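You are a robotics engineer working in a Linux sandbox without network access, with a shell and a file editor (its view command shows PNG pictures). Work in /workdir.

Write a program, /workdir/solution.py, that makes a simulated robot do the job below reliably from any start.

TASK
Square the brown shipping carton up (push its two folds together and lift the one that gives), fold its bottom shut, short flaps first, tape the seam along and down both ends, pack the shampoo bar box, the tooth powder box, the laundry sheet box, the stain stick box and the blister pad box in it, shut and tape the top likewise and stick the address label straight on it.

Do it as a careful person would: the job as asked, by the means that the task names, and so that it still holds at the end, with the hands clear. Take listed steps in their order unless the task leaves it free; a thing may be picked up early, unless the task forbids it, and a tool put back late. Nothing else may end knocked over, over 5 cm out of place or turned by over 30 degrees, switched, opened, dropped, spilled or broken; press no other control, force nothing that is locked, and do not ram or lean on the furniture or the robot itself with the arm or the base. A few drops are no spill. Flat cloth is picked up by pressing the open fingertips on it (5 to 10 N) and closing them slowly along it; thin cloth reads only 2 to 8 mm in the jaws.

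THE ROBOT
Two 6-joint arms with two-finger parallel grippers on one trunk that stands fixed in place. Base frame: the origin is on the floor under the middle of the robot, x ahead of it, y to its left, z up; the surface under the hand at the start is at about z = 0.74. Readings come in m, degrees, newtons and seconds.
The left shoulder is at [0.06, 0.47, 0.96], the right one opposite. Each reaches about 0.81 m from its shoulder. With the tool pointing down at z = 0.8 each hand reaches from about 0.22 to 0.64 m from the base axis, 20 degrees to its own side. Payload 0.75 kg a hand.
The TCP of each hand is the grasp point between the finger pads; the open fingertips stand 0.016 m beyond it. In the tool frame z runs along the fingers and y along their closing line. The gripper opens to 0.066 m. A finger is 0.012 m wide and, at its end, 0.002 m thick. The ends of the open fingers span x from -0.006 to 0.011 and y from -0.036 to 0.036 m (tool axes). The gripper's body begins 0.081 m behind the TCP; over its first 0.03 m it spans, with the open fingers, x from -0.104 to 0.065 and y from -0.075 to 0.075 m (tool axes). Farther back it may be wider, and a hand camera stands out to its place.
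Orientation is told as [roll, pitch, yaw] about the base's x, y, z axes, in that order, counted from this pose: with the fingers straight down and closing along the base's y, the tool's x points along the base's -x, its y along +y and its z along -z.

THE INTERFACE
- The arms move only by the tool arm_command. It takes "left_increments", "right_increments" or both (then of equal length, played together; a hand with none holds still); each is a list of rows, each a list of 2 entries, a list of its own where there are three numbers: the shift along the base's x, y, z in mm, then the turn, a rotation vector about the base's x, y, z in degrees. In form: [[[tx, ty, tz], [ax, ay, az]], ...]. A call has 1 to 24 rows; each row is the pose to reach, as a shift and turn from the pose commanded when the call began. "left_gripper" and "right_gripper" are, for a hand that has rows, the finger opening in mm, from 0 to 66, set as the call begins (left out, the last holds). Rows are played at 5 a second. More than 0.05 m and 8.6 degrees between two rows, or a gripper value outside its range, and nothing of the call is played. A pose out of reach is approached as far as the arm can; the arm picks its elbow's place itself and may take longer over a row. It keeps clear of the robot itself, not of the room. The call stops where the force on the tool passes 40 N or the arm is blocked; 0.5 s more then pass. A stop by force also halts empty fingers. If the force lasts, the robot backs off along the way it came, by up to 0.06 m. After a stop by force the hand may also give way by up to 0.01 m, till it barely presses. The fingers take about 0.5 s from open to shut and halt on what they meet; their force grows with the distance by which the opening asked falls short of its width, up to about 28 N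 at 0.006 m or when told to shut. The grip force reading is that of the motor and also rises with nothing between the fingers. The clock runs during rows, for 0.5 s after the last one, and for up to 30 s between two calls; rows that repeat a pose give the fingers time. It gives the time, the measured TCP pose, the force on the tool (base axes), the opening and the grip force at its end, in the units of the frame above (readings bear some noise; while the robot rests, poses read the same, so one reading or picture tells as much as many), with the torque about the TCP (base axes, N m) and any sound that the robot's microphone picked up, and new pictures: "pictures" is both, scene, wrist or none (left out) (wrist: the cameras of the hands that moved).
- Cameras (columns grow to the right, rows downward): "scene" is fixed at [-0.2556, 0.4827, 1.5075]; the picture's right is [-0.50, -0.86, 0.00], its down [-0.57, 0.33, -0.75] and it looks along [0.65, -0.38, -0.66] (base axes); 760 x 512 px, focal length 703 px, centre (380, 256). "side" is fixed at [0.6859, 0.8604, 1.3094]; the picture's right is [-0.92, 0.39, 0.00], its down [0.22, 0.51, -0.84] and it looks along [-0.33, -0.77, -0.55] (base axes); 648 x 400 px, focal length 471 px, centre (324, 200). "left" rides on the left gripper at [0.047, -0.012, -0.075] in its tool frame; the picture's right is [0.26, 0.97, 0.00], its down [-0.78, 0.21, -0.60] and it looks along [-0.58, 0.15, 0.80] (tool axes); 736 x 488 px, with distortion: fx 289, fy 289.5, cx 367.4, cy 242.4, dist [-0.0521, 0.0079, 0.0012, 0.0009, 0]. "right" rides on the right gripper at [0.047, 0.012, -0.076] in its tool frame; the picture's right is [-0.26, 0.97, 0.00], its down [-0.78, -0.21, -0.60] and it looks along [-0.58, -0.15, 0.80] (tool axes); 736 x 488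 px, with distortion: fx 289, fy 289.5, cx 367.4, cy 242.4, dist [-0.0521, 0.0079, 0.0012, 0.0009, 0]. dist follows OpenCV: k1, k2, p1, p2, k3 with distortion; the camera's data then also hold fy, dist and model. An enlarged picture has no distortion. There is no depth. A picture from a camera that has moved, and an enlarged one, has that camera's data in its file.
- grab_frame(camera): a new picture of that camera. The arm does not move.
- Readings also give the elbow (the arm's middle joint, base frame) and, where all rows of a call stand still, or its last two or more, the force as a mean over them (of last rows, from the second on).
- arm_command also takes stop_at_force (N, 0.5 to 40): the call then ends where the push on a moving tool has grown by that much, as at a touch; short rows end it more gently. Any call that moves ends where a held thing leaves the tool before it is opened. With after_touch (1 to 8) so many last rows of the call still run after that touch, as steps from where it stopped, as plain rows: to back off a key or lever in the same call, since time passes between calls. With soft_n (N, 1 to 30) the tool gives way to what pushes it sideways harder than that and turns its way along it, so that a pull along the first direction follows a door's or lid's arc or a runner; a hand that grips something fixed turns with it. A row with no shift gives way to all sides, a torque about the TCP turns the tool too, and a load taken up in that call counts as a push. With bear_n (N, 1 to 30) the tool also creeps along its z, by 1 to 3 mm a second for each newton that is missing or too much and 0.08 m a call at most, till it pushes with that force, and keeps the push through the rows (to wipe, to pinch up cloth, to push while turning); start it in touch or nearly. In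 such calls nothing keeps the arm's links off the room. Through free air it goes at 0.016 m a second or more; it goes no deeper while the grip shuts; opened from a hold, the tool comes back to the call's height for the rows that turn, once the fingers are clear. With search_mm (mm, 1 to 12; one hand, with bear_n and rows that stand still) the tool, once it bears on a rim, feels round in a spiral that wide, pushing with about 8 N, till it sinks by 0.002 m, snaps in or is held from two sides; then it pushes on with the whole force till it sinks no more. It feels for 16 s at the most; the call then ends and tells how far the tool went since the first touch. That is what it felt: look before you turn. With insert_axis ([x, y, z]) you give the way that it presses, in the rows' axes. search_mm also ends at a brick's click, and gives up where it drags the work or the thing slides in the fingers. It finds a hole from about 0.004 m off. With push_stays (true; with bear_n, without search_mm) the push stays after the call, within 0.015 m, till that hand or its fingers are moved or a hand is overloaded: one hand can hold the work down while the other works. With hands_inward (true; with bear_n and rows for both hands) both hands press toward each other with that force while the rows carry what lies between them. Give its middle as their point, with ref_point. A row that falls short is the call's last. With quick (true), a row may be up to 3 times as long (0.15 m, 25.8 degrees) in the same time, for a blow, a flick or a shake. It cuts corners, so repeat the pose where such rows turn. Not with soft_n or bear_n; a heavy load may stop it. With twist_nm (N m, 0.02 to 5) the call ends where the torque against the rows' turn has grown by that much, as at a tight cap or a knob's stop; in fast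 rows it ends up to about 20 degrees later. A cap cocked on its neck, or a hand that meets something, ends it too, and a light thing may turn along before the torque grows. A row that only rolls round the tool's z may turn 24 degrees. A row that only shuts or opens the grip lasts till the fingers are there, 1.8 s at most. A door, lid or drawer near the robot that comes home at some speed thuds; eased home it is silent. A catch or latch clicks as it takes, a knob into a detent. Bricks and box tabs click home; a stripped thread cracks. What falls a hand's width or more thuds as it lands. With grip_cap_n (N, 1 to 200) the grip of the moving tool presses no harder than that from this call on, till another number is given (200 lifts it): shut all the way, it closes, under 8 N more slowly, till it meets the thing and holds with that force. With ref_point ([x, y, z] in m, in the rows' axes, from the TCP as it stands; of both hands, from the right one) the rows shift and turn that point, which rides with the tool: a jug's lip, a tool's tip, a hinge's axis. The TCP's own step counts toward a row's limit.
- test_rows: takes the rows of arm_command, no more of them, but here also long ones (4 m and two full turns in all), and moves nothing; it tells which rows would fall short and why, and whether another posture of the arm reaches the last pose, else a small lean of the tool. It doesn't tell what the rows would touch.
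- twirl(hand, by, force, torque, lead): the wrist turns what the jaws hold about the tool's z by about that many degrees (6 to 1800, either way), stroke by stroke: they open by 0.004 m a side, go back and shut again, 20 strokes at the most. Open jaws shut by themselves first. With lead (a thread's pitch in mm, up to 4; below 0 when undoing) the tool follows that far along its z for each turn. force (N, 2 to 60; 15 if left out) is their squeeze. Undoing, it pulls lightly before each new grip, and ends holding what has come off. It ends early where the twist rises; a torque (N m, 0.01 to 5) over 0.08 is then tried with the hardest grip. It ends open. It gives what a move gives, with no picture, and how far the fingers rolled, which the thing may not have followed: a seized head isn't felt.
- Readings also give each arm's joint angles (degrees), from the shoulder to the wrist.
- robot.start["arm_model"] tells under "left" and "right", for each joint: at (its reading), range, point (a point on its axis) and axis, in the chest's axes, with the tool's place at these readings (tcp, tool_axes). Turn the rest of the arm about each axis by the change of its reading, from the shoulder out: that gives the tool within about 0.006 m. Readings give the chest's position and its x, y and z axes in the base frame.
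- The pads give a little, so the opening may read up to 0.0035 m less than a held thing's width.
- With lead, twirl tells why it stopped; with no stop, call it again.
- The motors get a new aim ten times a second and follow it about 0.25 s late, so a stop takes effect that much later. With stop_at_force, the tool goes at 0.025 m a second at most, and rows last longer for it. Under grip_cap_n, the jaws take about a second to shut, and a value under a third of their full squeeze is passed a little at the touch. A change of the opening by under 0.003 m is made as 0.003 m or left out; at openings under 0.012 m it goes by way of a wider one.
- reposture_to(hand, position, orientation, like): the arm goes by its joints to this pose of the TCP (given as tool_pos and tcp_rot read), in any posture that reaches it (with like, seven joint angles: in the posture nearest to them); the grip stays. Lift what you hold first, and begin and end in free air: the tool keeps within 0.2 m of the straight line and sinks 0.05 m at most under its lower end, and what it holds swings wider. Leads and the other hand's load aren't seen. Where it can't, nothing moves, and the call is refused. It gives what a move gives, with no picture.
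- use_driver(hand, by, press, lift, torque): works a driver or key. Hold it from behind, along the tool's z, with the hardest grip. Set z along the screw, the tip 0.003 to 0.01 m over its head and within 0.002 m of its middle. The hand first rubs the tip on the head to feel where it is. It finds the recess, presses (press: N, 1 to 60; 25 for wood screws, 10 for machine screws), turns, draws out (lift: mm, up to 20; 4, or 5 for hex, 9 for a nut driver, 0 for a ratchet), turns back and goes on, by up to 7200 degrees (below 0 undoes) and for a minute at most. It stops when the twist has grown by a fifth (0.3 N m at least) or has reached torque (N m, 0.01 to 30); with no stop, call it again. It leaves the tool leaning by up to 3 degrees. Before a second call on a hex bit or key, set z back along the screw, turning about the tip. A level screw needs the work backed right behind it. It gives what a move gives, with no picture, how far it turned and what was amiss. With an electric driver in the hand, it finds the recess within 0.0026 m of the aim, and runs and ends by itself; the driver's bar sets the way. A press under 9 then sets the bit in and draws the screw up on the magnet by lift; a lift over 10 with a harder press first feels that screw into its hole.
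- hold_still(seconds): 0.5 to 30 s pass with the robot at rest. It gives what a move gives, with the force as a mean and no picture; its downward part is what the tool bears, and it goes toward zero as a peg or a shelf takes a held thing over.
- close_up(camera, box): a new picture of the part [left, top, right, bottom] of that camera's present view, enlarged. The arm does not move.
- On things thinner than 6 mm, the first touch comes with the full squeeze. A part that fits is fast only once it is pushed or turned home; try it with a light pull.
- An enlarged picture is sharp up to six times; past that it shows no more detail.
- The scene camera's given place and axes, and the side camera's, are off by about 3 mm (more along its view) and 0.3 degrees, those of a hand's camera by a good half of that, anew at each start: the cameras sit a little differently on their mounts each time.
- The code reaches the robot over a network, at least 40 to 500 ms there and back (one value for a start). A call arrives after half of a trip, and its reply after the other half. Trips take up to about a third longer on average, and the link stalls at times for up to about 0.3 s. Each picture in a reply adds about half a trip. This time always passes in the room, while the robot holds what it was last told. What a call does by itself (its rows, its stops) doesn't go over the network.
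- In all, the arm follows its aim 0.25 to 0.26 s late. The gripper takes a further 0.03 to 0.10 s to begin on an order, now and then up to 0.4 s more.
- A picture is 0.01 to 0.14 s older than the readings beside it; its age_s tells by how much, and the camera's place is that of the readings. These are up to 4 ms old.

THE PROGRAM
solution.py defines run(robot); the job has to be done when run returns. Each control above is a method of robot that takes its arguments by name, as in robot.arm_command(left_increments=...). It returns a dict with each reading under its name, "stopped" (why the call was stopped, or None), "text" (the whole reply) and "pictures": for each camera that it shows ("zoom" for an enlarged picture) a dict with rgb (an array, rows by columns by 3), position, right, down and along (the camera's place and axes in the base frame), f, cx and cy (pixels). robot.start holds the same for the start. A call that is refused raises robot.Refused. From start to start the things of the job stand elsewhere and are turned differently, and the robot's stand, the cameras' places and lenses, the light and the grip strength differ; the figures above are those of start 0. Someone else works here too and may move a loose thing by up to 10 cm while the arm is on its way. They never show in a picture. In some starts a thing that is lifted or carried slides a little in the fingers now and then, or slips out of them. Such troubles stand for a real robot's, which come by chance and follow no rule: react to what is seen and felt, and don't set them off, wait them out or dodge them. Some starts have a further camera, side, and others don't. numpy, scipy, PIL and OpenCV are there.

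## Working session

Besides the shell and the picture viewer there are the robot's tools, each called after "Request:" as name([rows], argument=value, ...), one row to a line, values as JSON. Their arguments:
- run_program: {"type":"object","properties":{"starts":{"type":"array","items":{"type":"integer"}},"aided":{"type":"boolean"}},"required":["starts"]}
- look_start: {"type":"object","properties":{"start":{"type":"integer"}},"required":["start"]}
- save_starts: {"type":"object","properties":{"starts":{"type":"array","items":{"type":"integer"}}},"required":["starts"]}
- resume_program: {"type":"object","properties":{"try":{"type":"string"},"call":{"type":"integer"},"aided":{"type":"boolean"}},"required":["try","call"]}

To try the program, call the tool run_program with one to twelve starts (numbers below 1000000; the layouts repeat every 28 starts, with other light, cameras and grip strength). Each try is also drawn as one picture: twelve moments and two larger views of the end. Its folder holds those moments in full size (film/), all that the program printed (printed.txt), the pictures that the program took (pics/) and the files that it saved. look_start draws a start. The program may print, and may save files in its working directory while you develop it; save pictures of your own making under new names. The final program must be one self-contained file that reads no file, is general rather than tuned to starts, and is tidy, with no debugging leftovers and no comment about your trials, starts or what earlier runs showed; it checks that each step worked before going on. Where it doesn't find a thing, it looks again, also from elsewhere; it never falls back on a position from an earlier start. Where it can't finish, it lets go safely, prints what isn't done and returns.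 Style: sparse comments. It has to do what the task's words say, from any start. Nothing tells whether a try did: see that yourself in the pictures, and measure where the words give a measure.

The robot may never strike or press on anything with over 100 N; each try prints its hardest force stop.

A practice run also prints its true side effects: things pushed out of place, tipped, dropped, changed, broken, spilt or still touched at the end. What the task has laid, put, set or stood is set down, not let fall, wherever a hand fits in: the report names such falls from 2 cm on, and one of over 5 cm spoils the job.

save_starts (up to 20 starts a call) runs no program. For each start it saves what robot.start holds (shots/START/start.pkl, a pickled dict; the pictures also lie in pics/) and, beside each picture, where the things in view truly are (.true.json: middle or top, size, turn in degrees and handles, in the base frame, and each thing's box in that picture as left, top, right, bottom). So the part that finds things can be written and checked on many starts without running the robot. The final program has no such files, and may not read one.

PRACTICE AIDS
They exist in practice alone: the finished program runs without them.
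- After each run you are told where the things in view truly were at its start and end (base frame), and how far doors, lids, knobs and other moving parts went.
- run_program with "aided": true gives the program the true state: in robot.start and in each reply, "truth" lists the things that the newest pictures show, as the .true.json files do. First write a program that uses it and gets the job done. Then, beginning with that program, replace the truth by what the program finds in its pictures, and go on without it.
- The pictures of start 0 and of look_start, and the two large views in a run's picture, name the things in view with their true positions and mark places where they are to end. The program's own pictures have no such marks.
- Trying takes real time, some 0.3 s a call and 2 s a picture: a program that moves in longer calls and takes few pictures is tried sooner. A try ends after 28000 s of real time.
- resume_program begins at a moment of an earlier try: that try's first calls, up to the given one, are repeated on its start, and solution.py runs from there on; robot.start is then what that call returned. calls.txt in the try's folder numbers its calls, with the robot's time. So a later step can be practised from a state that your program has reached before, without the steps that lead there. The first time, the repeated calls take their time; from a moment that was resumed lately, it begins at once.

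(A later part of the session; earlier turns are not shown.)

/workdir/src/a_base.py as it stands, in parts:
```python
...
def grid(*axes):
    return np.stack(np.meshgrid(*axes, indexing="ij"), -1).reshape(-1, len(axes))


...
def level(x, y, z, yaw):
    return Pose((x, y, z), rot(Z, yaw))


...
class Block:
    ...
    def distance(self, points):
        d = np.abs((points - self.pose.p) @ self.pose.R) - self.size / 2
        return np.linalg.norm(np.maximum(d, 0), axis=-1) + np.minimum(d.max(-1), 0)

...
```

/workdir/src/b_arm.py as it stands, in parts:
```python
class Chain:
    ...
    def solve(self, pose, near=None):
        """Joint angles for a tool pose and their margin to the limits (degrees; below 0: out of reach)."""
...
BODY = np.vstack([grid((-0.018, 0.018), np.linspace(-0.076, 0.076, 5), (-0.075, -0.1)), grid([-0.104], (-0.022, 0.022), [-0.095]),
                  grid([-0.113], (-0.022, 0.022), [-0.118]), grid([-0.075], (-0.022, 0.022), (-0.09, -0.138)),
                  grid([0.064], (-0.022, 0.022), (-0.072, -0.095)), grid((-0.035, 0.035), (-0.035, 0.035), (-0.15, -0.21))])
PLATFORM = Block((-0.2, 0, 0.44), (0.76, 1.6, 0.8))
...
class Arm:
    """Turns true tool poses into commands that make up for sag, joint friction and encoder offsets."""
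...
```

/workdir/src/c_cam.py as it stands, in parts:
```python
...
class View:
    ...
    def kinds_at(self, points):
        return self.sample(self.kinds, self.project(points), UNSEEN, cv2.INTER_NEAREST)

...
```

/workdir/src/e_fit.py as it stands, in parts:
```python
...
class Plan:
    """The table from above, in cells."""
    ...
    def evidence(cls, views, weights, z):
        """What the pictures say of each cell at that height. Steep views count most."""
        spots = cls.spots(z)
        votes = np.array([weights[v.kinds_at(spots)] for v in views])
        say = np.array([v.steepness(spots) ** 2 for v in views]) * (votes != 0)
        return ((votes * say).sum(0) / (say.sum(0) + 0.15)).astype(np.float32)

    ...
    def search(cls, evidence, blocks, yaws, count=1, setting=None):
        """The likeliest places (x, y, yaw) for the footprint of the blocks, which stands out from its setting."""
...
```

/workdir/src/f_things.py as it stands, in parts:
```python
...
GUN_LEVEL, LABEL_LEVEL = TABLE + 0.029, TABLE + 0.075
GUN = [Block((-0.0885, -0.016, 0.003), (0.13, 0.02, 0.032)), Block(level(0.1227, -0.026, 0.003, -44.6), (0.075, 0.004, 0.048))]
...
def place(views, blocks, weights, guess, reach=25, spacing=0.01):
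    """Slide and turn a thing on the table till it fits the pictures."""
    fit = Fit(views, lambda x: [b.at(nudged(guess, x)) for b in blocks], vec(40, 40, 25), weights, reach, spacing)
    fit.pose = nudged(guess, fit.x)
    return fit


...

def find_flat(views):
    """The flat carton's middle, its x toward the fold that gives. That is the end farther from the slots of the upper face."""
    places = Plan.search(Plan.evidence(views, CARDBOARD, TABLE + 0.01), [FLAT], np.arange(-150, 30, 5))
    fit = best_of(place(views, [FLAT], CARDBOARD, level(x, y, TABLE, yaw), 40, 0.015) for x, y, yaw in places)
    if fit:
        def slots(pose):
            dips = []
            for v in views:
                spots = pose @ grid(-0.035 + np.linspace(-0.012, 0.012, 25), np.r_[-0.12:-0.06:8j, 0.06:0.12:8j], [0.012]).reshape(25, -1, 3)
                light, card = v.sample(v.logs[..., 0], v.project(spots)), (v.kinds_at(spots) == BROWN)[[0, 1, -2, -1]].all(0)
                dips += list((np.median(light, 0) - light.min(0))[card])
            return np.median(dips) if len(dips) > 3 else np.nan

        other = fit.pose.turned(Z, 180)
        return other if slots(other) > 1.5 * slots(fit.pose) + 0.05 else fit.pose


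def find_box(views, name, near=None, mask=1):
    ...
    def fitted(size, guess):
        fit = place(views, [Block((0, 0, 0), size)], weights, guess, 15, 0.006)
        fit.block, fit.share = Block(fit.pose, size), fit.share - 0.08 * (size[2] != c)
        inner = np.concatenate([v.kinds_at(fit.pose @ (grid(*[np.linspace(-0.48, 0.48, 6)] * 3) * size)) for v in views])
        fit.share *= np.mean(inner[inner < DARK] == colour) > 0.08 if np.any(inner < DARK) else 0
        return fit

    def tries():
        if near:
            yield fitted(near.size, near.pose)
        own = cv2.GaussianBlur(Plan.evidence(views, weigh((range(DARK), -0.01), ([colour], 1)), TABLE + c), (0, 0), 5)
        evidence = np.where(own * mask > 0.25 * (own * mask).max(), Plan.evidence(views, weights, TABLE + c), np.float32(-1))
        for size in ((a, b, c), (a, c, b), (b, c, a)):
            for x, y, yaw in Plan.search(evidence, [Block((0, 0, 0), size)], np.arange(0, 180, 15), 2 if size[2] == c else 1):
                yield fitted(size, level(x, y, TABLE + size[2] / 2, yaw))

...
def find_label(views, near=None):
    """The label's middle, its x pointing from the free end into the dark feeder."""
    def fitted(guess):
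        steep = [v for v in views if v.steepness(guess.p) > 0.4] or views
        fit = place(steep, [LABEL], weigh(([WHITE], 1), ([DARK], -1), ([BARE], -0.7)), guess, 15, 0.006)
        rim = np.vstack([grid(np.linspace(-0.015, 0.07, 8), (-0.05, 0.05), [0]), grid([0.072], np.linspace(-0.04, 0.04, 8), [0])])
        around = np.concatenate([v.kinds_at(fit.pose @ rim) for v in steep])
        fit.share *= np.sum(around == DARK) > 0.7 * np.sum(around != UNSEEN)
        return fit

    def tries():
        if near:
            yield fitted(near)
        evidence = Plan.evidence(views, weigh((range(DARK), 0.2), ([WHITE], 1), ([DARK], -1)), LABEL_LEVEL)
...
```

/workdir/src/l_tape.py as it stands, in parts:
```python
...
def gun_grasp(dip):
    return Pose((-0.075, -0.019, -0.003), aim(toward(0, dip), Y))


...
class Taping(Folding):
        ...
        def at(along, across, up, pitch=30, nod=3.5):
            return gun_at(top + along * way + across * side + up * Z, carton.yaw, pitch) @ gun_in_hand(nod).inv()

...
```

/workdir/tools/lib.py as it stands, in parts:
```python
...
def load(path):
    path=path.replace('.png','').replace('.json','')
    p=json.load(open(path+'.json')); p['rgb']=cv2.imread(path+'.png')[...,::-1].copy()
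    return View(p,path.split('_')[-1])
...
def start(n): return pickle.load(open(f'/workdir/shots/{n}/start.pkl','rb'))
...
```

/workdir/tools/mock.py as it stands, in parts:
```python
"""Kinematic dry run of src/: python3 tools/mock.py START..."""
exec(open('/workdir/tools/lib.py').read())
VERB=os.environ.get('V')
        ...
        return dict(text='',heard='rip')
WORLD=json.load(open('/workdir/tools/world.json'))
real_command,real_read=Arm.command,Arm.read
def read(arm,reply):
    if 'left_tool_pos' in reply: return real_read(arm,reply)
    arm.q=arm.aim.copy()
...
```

```bash
cd /workdir && python - <<'E'
import json
W=json.load(open('tools/world.json')); W['17']['gun']=[0.38,-0.33,5]; json.dump(W,open('tools/world.json','w'))
p='/workdir/src/f_things.py'; s=open(p).read()
s=s.replace('''    def tries():
        if near:
            yield place(views, GUN, weights, near, 15)
        for x, y, yaw in Plan.search(Plan.evidence(views, weights, GUN_LEVEL + 0.015), GUN, np.arange(-180, 180, 10), 2):
            yield place(views, GUN, weights, level(x, y, GUN_LEVEL, yaw))
''','''    def fitted(guess):
        fit = place(views, GUN, weights, guess)
        fit.share *= share_of(views, GUN[0].at(fit.pose), RED) > 0.5
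        return fit

    def tries():
        if near:
            yield fitted(near)
        for x, y, yaw in Plan.search(Plan.evidence(views, weights, GUN_LEVEL + 0.015), GUN, np.arange(-180, 180, 10), 3):
            yield fitted(level(x, y, GUN_LEVEL, yaw))
''')
s=s.replace('''        inner = np.concatenate([v.kinds_at(fit.pose @ (grid(*[np.linspace(-0.48, 0.48, 6)] * 3) * size)) for v in views])
        fit.share *= np.mean(inner[inner < DARK] == colour) > 0.08 if np.any(inner < DARK) else 0
''','''        fit.share *= share_of(views, fit.block, colour) > 0.08
''')
s=s.replace('''def find_flat(views):''','''def share_of(views, block, colour):
    """How much of the block shows that colour, where it is in sight."""
    kinds = np.concatenate([v.kinds_at(block.pose @ (grid(*[np.linspace(-0.48, 0.48, 6)] * 3) * block.size)) for v in views])
    return np.sum(kinds == colour) / (np.sum(kinds < DARK) + 10)


def find_flat(views):''')
open(p,'w').write(s)
E
V=1 LOW=1 python tools/mock.py 9
```

```text
  learn_arms 0s
  survey 3s
  make_room 17s
  open_carton 57s
  stand 26s
  fold_short 24s
  break_long 29s
  shut_long 20s
  tape_half 79s
  shove 36s
  tape_half 85s
  lay_over 23s
  set_upright 21s
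  pack 37s
  pack 31s
  pack 31s
  pack 33s
  pack 32s
  fold_short 19s
  break_long 29s
  shut_long 20s
  tape_half 78s
  shove 38s
  tape_half 85s
  stick_label 79s
== 9 place [41, 0] berth [41, 2] l:bl drag[-3, 2]/3 | calls 540 t 930 cpu 12
    shove:20l limit -1 [38, 56, 11, 3, 100, -97]; see_carton:2l limit 0 [36, 52, 18, 6, 98, -92]; shove:17r limit 0 [38, 56, 13, 3, 99, -100]; shove:18r limit 1 [38, 52, 22, 3, 93, -100]
 24  .  .  .  .  .  .  .  .  .  .  .  .  .  .  .  .  .  .  .  .  .  .  .  .  .  .  .  .  .
 21  .  .  .  .  .  .  .  .  .  .  .  .  .  .  .  .  .  .  .  .  .  .  .  .  .  .  .  .  .
 18  .  .  .  .  .  .  .  .  .  .  .  .  .  .  .  .  .  .  .  .  .  .  .  .  .  .  .  .  .
 15  .  . 82  .  .  .  .  .  .  .  .  .  .  .  .  .  .  .  .  .  .  .  .  .  .  .  .  .  .
 12  .  .  . 82  .  . 82 81  .  . 85  .  .  .  .  .  . 78 81  .  .  .  .  .  .  .  .  .  .
  9  . 82  .  .  .  . 69 72  . 86 78 78  .  .  .  .  . 79 78  .  .  .  .  .  .  .  .  .  .
  6  .  . 82  . 71 64 61 61  . 78 78 64 54 53 64 56 60 64 79 78  . 61 61 64 71  .  .  .  .
  3  .  .  .  . 71 61 61 61  . 78 80 89 73 71 74 66 61  . 53 53 66 61 61 61 71  .  .  . 72
  0  . 83 83  .  .  .  .  .  . 79 82 47 32 31 47 33 35 47 82 79  .  .  .  .  .  .  .  . 75
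 -3  .  .  .  .  . 71 67 67  . 79 83 47 52 52 47 47  . 47 53 53 66 66 67 71 86  .  .  .  .
 -6  . 83 83  .  . 61 61 61  . 80 82 59 49 49 59 63 56 63 82 80 89 61 61 61  .  .  .  .  .
 -9  .  .  .  .  . 72 61 61  .  . 81 85  .  .  .  .  . 83 81  .  . 61 61 72  .  .  .  .  .
-12  .  .  .  .  .  .  .  .  .  . 82 83 86  .  .  . 86 83 82  .  .  .  .  .  .  .  .  .  .
-15  .  .  .  .  .  .  .  .  .  .  .  . 84  .  .  . 84  .  .  .  .  .  .  .  .  .  .  .  .
-18  .  .  .  .  .  .  .  .  .  .  .  .  .  .  .  .  .  .  .  .  .  .  .  .  .  .  .  .  .
-21  .  .  .  .  .  .  .  .  .  .  .  .  .  .  .  .  .  .  .  .  .  .  .  .  .  .  .  .  .
-24  .  .  .  .  .  .  .  .  .  .  .  .  .  .  .  .  .  .  .  .  .  .  .  .  .  .  .  .  .
```

```bash
cd /workdir && export OMP_NUM_THREADS=1 OPENBLAS_NUM_THREADS=1; (python tools/mock.py $(seq 0 2 27) > /tmp/a.txt 2>&1 &  python tools/mock.py $(seq 1 2 27) > /tmp/b.txt 2>&1; wait); cat /tmp/a.txt /tmp/b.txt | cut -c1-700
```

```text
== 0 place [39, 0] berth [39, 0] l:sh l:to drag[-5, 0]/8 | calls 549 t 941 cpu 16
    
== 2 place [39, 0] berth [39, 6] l:la l:st drag[4, 5]/0 | calls 551 t 961 cpu 16
    take_gun:6r jump -60; take_gun:9r limit -2; take_gun:10r limit -2; take_gun:15r limit 0; put_gun:5r jump -51; put_gun:8r limit -3; put_gun:9r limit -3; roll_over:9r gun 4; roll_over:11r gun 4; roll_over:12r gun 4; draw_tape:24r feeder 2; draw_tape:25r feeder 2
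== 4 place [39, 0] berth [39, 0] l:sh l:bl drag[-6, 3]/0 | calls 549 t 944 cpu 16
    stow:9l limit -1; stow:10l limit 0; take_label:6r limit 2; take_label:7r limit -1; take_label:9r limit -2; take_label:10r limit -2; take_label:11r limit -1; take_label:12r limit -0
== 6 place [39, 0] berth [39, 0] l:sh l:la drag[-7, 7]/24 | calls 552 t 959 cpu 17
    take_gun:6r jump -52; take_gun:9r limit 1; take_gun:10r limit 1; put_gun:5r jump -70; put_gun:8r limit -0; put_gun:9r limit -0
== 8 place [39, 0] berth [39, 4] l:st drag[-2, -3]/22 | calls 540 t 938 cpu 14
    roll_over:9r gun 4; roll_over:11r gun 4; roll_over:12r gun 4; draw_tape:24r feeder 2; draw_tape:25r feeder -2
== 10 place [39, 6] berth [39, 14] drag[-6, 2]/0 | calls 530 t 915 cpu 10
    square:41r limit -3; square:42r limit -1; stand:14r limit -4; stand:15r limit -4; stand:16r limit -4; see_carton:2r limit 1; fold_short:5l limit -1; fold_short:6l limit -0; shove:17r limit -0; shove:18r limit -4; stow:9l limit 1; stow:10l limit 1; draw_tape:24r feeder 4; draw_tape:25r feeder 2
== 12 place [42, 0] berth [42, 0] l:la l:st drag[-4, -1]/1 | calls 551 t 950 cpu 16
    stand:16r limit 2; put_gun:5r jump -82; put_gun:12r jump -85; shove:20l limit -3; see_carton:2l limit 0; shove:17r limit -0; shove:18r limit 1
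== 14 place [39, 0] berth [39, 3] l:sh nudge la l:la drag[2, 5]/3 | calls 560 t 973 cpu 18
    take_gun:6r jump -78; take_gun:16r jump -84; roll_over:9r gun 4; roll_over:11r gun 4; roll_over:12r gun 4
== 16 place [39, 1] berth [39, 8] l:sh drag[-2, -5]/-11 | calls 542 t 946 cpu 14
    shove:17r limit -0; shove:18r limit 2
== 18 place [39, 0] berth [39, 0] drag[-3, 7]/-25 | calls 531 t 937 cpu 10
    take_gun:6r jump -84; take_gun:9r limit 1; take_gun:10r limit 1; put_gun:5r jump -79; put_gun:12r jump -90; put_gun:12r limit -7; stow:10l carton 3
== 20 place [39, 0] berth [39, 4] l:sh l:st drag[-7, -3]/-10 | calls 552 t 965 cpu 17
    draw_tape:24r feeder -2; draw_tape:25r feeder -2; take_label:7r platform 2
== 22 place [39, 0] berth [39, 0] l:la l:st drag[-2, 4]/-3 | calls 550 t 949 cpu 16
    take_gun:6r jump -49; take_label:6r limit 2; take_label:7r limit -1; take_label:9r limit -2; take_label:10r limit -2; take_label:11r limit -1; take_label:12r limit -0
== 24 place [39, 0] berth [39, 0] l:to r:bl l:bl drag[-1, 3]/0 | calls 563 t 975 cpu 16
    take_gun:6r jump -64; take_gun:7r limit -3; take_gun:9r limit -7; take_gun:10r limit -7; take_gun:15r limit -5; put_gun:5r jump -72; put_gun:12r jump -88; put_gun:12r limit -6; take_label:7r limit -1; take_label:9r limit -1; take_label:10r limit -1; take_label:11r limit -1; take_label:12r limit 0
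== 26 place [39, 3] berth [39, 11] l:la l:st drag[-2, 5]/5 | calls 551 t 963 cpu 16
    take_gun:6r jump -51; put_gun:5r jump -57; shove:17r limit 0; shove:18r limit 1; roll_over:9r gun 4; roll_over:11r gun 4; roll_over:12r gun 4; take_label:6r limit -1; take_label:7r limit -3; take_label:9r limit -3; take_label:10r limit -3; take_label:11r limit -3; take_label:12r limit -2
== 1 place [39, 0] berth [39, 0] l:sh l:bl drag[6, 9]/-5 | calls 551 t 959 cpu 17
    take_gun:6r jump -44; take_gun:7r limit -11; take_gun:7r platform -6; take_gun:9r limit -19; take_gun:9r platform -6; take_gun:10r limit -19; take_gun:10r platform -6; take_gun:15r limit -17; take_gun:15r platform -6; put_gun:5r jump -42; put_gun:6r limit -7; put_gun:6r platform -5; put_gun:8r limit -20; put_gun:8r platform -5; put_gun:9r limit -20; put_gun:9r platform -5; put_gun:11r limit -11; put_gun:11r platform -5; stow:10l carton 3; take_label:7r gun -3; take_label:9r gun -3; take_label:10r gun -3; take_label:11r gun 2
== 3 place [39, 0] berth [39, 0] l:sh l:st nudge bl l:bl drag[-6, 3]/0 | calls 569 t 985 cpu 19
    take_gun:6r jump -83; take_gun:7r limit 1; take_gun:9r limit -3; take_gun:10r limit -3; take_gun:15r limit -2; put_gun:5r jump -77; put_gun:12r jump -72; put_gun:12r limit -6; stow:9l limit -5; stow:10l limit 0; take_label:6r limit 1; take_label:7r limit -1; take_label:9r limit -2; take_label:10r limit -2; take_label:11r limit -2; take_label:12r limit -0
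== 5 place [39, 0] berth [39, 0] l:to l:st l:bl drag[3, 5]/2 | calls 564 t 992 cpu 21
    take_gun:6r jump -66; take_gun:7r limit -3; take_gun:9r limit -7; take_gun:10r limit -7; take_gun:15r limit -6; put_gun:5r jump -71; put_gun:12r jump -90; put_gun:12r limit -6
== 7 place [39, 0] berth [39, 2] l:st drag[-2, -3]/-99 drag[-1, -2]/-49 | calls 552 t 962 cpu 15
    drag:16l platform -6; drag:19l platform -6; drag:20l platform -4; take_gun:6r jump -54; take_gun:9r limit 1; take_gun:10r limit 1; put_gun:5r jump -58; put_gun:8r limit -0; put_gun:9r limit -0; roll_over:9r gun 4; roll_over:11r gun 4; roll_over:12r gun 4; draw_tape:24r feeder 2; draw_tape:25r feeder -2; take_label:7r gun -3; take_label:9r gun 1
== 9 place [41, 0] berth [41, 2] l:bl drag[-3, 2]/3 | calls 540 t 930 cpu 13
    shove:20l limit -1; see_carton:2l limit 0; shove:17r limit 0; shove:18r limit 1
== 11 place [42, 0] berth [42, 5] l:bl drag[-9, -2]/0 | calls 541 t 942 cpu 13
    shove:20l limit -2; see_carton:2l limit 0; shove:17r limit -0; shove:18r limit 1
== 13 place [39, 0] berth [39, 0] l:sh l:to l:st r:bl l:bl drag[-5, 21]/-30 | calls 586 t 1023 cpu 23
    take_gun:6r jump -51; take_label:7r gun -3; take_label:9r gun -3; take_label:10r gun -3; take_label:11r gun 2
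== 15 place [39, 4] berth [39, 10] l:st l:bl drag[-5, -3]/0 | calls 551 t 951 cpu 17
    stand:14r limit 1; stand:15r limit 1; stand:16r limit 1; fold_short:5l limit 1; shove:17r limit -0; shove:18r limit 0; roll_over:9r gun 4; roll_over:11r gun 4; roll_over:12r gun 4
== 17 place [39, 0] berth [39, 0] l:bl drag[10, 2]/0 | calls 539 t 949 cpu 13
    take_gun:6r jump -52; take_gun:7r limit -3; take_gun:9r limit -11; take_gun:10r limit -11; take_gun:15r limit -9; put_gun:5r jump -48; put_gun:6r limit -1; put_gun:8r limit -11; put_gun:9r limit -11; put_gun:11r limit -3
== 19 place [47, 0] berth [47, 6] l:la l:st drag[-3, -6]/-2 | calls 548 t 941 cpu 14
    stand:14r limit -13; stand:15r limit -13; stand:16r limit -14; see_carton:2r limit 0; shut_long:5l limit -0; shut_long:6l limit -7; shut_long:7l limit -4; draw_tape:26r limit -1; shove:17r limit 0; shove:18r limit -13; shove:19l limit -9; shove:20l limit -19; see_carton:2l limit -4; shove:19r limit -6; stow:14l limit -10; stow:15l limit -9; set_down:1l limit -9; set_down:2l limit -9; set_down:5l limit -10; set_down:7l limit -10; stow:17l limit -10; stow:10l limit 0; find_boxes:4l limit 1; draw_tape:24r feeder -2; draw_tape:25r feeder -2
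== 21 place [42, 4] berth [42, 12] nudge bl l:bl | calls 534 t 926 cpu 13
    nudge:11l jump -30; square:41r limit -3; square:42r limit -1; stand:14r limit -7; stand:15r limit -7; stand:16r limit -7; see_carton:2r limit 1; fold_short:5l limit 1; fold_short:6l limit 2; shove:17r limit 0; shove:18r limit -6; shove:19r limit -0; stow:9l limit -6; stow:10l limit -5
== 23 place [39, 0] berth [39, 1] l:sh drag[-10, -5]/0 | calls 539 t 934 cpu 13
    roll_over:9r gun 4; roll_over:11r gun 4; roll_over:12r gun 4; stow:10l limit -1; draw_tape:24r feeder -2; draw_tape:25r feeder -2
== 25 place [39, 0] berth [39, 5] l:st drag[-6, -2]/0 | calls 540 t 937 cpu 13
    roll_over:9r gun 4; roll_over:11r gun 4; roll_over:12r gun 4; stow:9l limit -9; stow:10l limit 0
== 27 place [39, 5] berth [39, 14] drag[0, 5]/22 | calls 530 t 921 cpu 10
    square:41r limit -2; square:42r limit 0; stand:14r limit -1; stand:15r limit -1; stand:16r limit -1; see_carton:2r limit 1; fold_short:5l limit 0; fold_short:6l limit 1; shove:17r limit -0; shove:18r limit -1; draw_tape:24r feeder -2; draw_tape:25r feeder -2
```

```bash
cd /workdir && cat > tools/d_gun3.py <<'E'
exec(open('/workdir/tools/lib.py').read())
W=json.load(open('/workdir/tools/world.json')); arm=Arm('right',start(0)); ch=arm.chain
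print(ch.range.T)
for n in range(28):
    g=W[str(n)]['gun']; G=level(*g[:2],GUN_LEVEL,g[2]); out=''
    for dip in (44,52,60,68,76):
        q,m=ch.solve(G@gun_grasp(dip)); 
        P=(G@gun_grasp(dip))@BODY
        out+=' | %d %s m%d p%d'%(dip,np.round(q[1:5]).astype(int).tolist(),m,1000*PLATFORM.distance(P).min())
    print(n,g,out.replace(', ',' '))
E
python tools/d_gun3.py
```

```text
[[-175. -104.    2. -175. -105. -175.]
 [ 175.   70.  178.  175.  126.  175.]]
0 [0.514, -0.303, -3]  | 44 [29 134 -129 34] m12 p93 | 52 [27 131 -116 23] m28 p121 | 60 [25 127 -85 16] m44 p151 | 68 [25 123 -41 17] m44 p162 | 76 [26 117 -16 25] m43 p172
1 [0.351, -0.403, 20]  | 44 [32 170 153 65] m7 p-6 | 52 [21 169 155 46] m1 p-2 | 60 [13 165 154 29] m-3 p2 | 68 [9 161 145 13] m10 p10 | 76 [8 156 62 5] m21 p19
2 [0.406, -0.264, 10.0]  | 44 [26 151 -140 44] m-2 p19 | 52 [21 149 -135 30] m6 p38 | 60 [18 145 -121 18] m24 p50 | 68 [17 141 -76 11] m37 p58 | 76 [18 136 -24 15] m42 p67
3 [0.466, -0.323, 10]  | 44 [26 148 -163 41] m-2 p59 | 52 [22 145 -160 26] m1 p88 | 60 [20 141 -148 12] m15 p110 | 68 [19 136 -53 5] m42 p118 | 76 [20 130 -9 16] m47 p127
4 [0.469, -0.345, 12]  | 44 [26 150 -175 42] m-4 p61 | 52 [22 146 -174 26] m-2 p91 | 60 [19 142 -170 11] m1 p114 | 68 [19 137 -31 3] m41 p122 | 76 [20 131 -3 15] m46 p131
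5 [0.411, -0.33, 12]  | 44 [26 159 -165 51] m-3 p25 | 52 [20 156 -164 34] m-3 p43 | 60 [16 152 -159 18] m3 p56 | 68 [14 147 -127 5] m30 p64 | 76 [15 142 -14 10] m36 p73
6 [0.488, -0.369, -3]  | 44 [27 146 -149 39] m0 p72 | 52 [23 143 -143 25] m9 p101 | 60 [21 138 -122 13] m31 p128 | 68 [20 134 -55 9] m44 p136 | 76 [21 128 -15 18] m48 p146
7 [0.428, -0.295, 1]  | 44 [26 149 -131 42] m0 p40 | 52 [22 146 -126 30] m10 p57 | 60 [19 143 -110 19] m30 p70 | 68 [18 139 -69 13] m39 p78 | 76 [18 134 -25 17] m43 p87
8 [0.469, -0.242, -3]  | 44 [30 133 -110 37] m18 p59 | 52 [27 131 -99 28] m32 p88 | 60 [25 127 -76 22] m44 p109 | 68 [25 124 -45 21] m45 p117 | 76 [26 119 -21 26] m44 p127
9 [0.566, -0.255, 7]  | 44 [33 123 -138 25] m17 p143 | 52 [32 119 -115 15] m38 p169 | 60 [31 114 -58 12] m38 p197 | 68 [32 108 -21 20] m37 p216 | 76 [34 102 -8 31] m35 p226
10 [0.491, -0.158, 17.0]  | 44 [32 126 -134 28] m17 p81 | 52 [30 122 -114 18] m38 p109 | 60 [30 118 -67 13] m40 p138 | 68 [30 112 -27 19] m39 p147 | 76 [32 106 -11 29] m38 p157
11 [0.517, -0.241, 10.0]  | 44 [30 131 -142 30] m10 p99 | 52 [28 127 -127 18] m27 p126 | 60 [27 123 -81 11] m42 p155 | 68 [28 118 -29 16] m42 p169 | 76 [29 112 -10 26] m40 p178
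12 [0.523, -0.298, 11]  | 44 [29 136 -162 31] m1 p105 | 52 [26 132 -155 18] m9 p132 | 60 [25 128 -114 6] m44 p161 | 68 [26 122 -20 11] m44 p175 | 76 [27 116 -6 23] m42 p185
13 [0.46, -0.541, 12.0]  | 44 [27 145 125 41] m4 p56 | 52 [23 142 118 29] m16 p85 | 60 [20 139 100 19] m38 p105 | 68 [20 135 61 15] m42 p113 | 76 [20 131 24 19] m47 p122
14 [0.378, -0.308, 19.0]  | 44 [27 163 -169 56] m-2 p5 | 52 [19 160 -169 37] m-4 p23 | 60 [15 156 -166 21] m0 p28 | 68 [13 151 -151 7] m15 p36 | 76 [13 146 -14 7] m31 p45
15 [0.467, -0.188, 8]  | 44 [31 130 -120 34] m18 p59 | 52 [28 127 -105 24] m35 p89 | 60 [27 124 -76 18] m43 p110 | 68 [27 119 -39 20] m43 p118 | 76 [28 114 -17 27] m41 p128
16 [0.498, -0.207, 3.0]  | 44 [32 126 -115 33] m23 p81 | 52 [30 123 -98 24] m40 p110 | 60 [29 120 -69 20] m41 p140 | 68 [29 115 -36 22] m41 p148 | 76 [30 110 -16 29] m39 p158
17 [0.38, -0.33, 5]  | 44 [27 161 -145 52] m1 p5 | 52 [19 159 -144 37] m-3 p16 | 60 [15 156 -138 23] m7 p22 | 68 [12 152 -113 11] m26 p30 | 76 [12 147 -36 10] m30 p40
18 [0.516, -0.308, 10]  | 44 [28 138 -162 33] m0 p98 | 52 [25 134 -156 19] m8 p126 | 60 [24 130 -123 7] m42 p155 | 68 [24 125 -23 10] m45 p168 | 76 [26 119 -6 22] m44 p177
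19 [0.65, -0.163, 13]  | 44 [45 94 -104 14] m25 p227 | 52 [45 89 -50 15] m25 p250 | 60 [46 83 -22 24] m24 p276 | 68 [48 75 -10 36] m21 p303 | 76 [52 65 -5 50] m17 p313
20 [0.543, -0.231, -6]  | 44 [35 118 -101 33] m33 p117 | 52 [33 115 -83 27] m36 p144 | 60 [33 111 -57 24] m37 p173 | 68 [33 107 -33 27] m37 p189 | 76 [34 101 -16 34] m35 p199
21 [0.524, -0.174, 8]  | 44 [34 119 -116 29] m28 p104 | 52 [33 116 -94 21] m37 p132 | 60 [32 112 -58 19] m37 p161 | 68 [33 106 -28 24] m36 p175 | 76 [35 100 -12 33] m35 p185
22 [0.467, -0.349, 11]  | 44 [26 150 -173 42] m-4 p60 | 52 [22 147 -172 26] m-2 p89 | 60 [19 143 -168 12] m2 p111 | 68 [19 137 -41 3] m40 p119 | 76 [19 132 -4 15] m46 p129
23 [0.44, -0.284, -3.0]  | 44 [27 143 -120 40] m6 p47 | 52 [23 141 -113 29] m18 p66 | 60 [21 138 -95 20] m39 p80 | 68 [20 134 -59 16] m43 p88 | 76 [20 130 -25 20] m48 p98
24 [0.417, -0.341, 10.0]  | 44 [26 158 -165 50] m-3 p30 | 52 [20 156 -164 33] m-2 p47 | 60 [16 152 -159 18] m3 p61 | 68 [15 147 -124 5] m31 p69 | 76 [15 141 -14 10] m36 p78
25 [0.47, -0.243, 9]  | 44 [28 139 -138 35] m7 p61 | 52 [25 136 -128 23] m20 p91 | 60 [24 132 -99 14] m46 p113 | 68 [23 127 -44 14] m46 p121 | 76 [25 121 -15 22] m45 p131
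26 [0.389, -0.216, 10]  | 44 [27 145 -124 41] m4 p5 | 52 [23 143 -117 30] m15 p26 | 60 [20 140 -100 20] m36 p33 | 68 [19 136 -63 15] m41 p41 | 76 [19 132 -26 19] m46 p50
27 [0.494, -0.168, 23.0]  | 44 [31 128 -153 27] m7 p90 | 52 [29 124 -138 14] m23 p117 | 60 [29 120 -71 8] m41 p145 | 68 [29 114 -19 16] m40 p156 | 76 [31 108 -7 28] m38 p165
```

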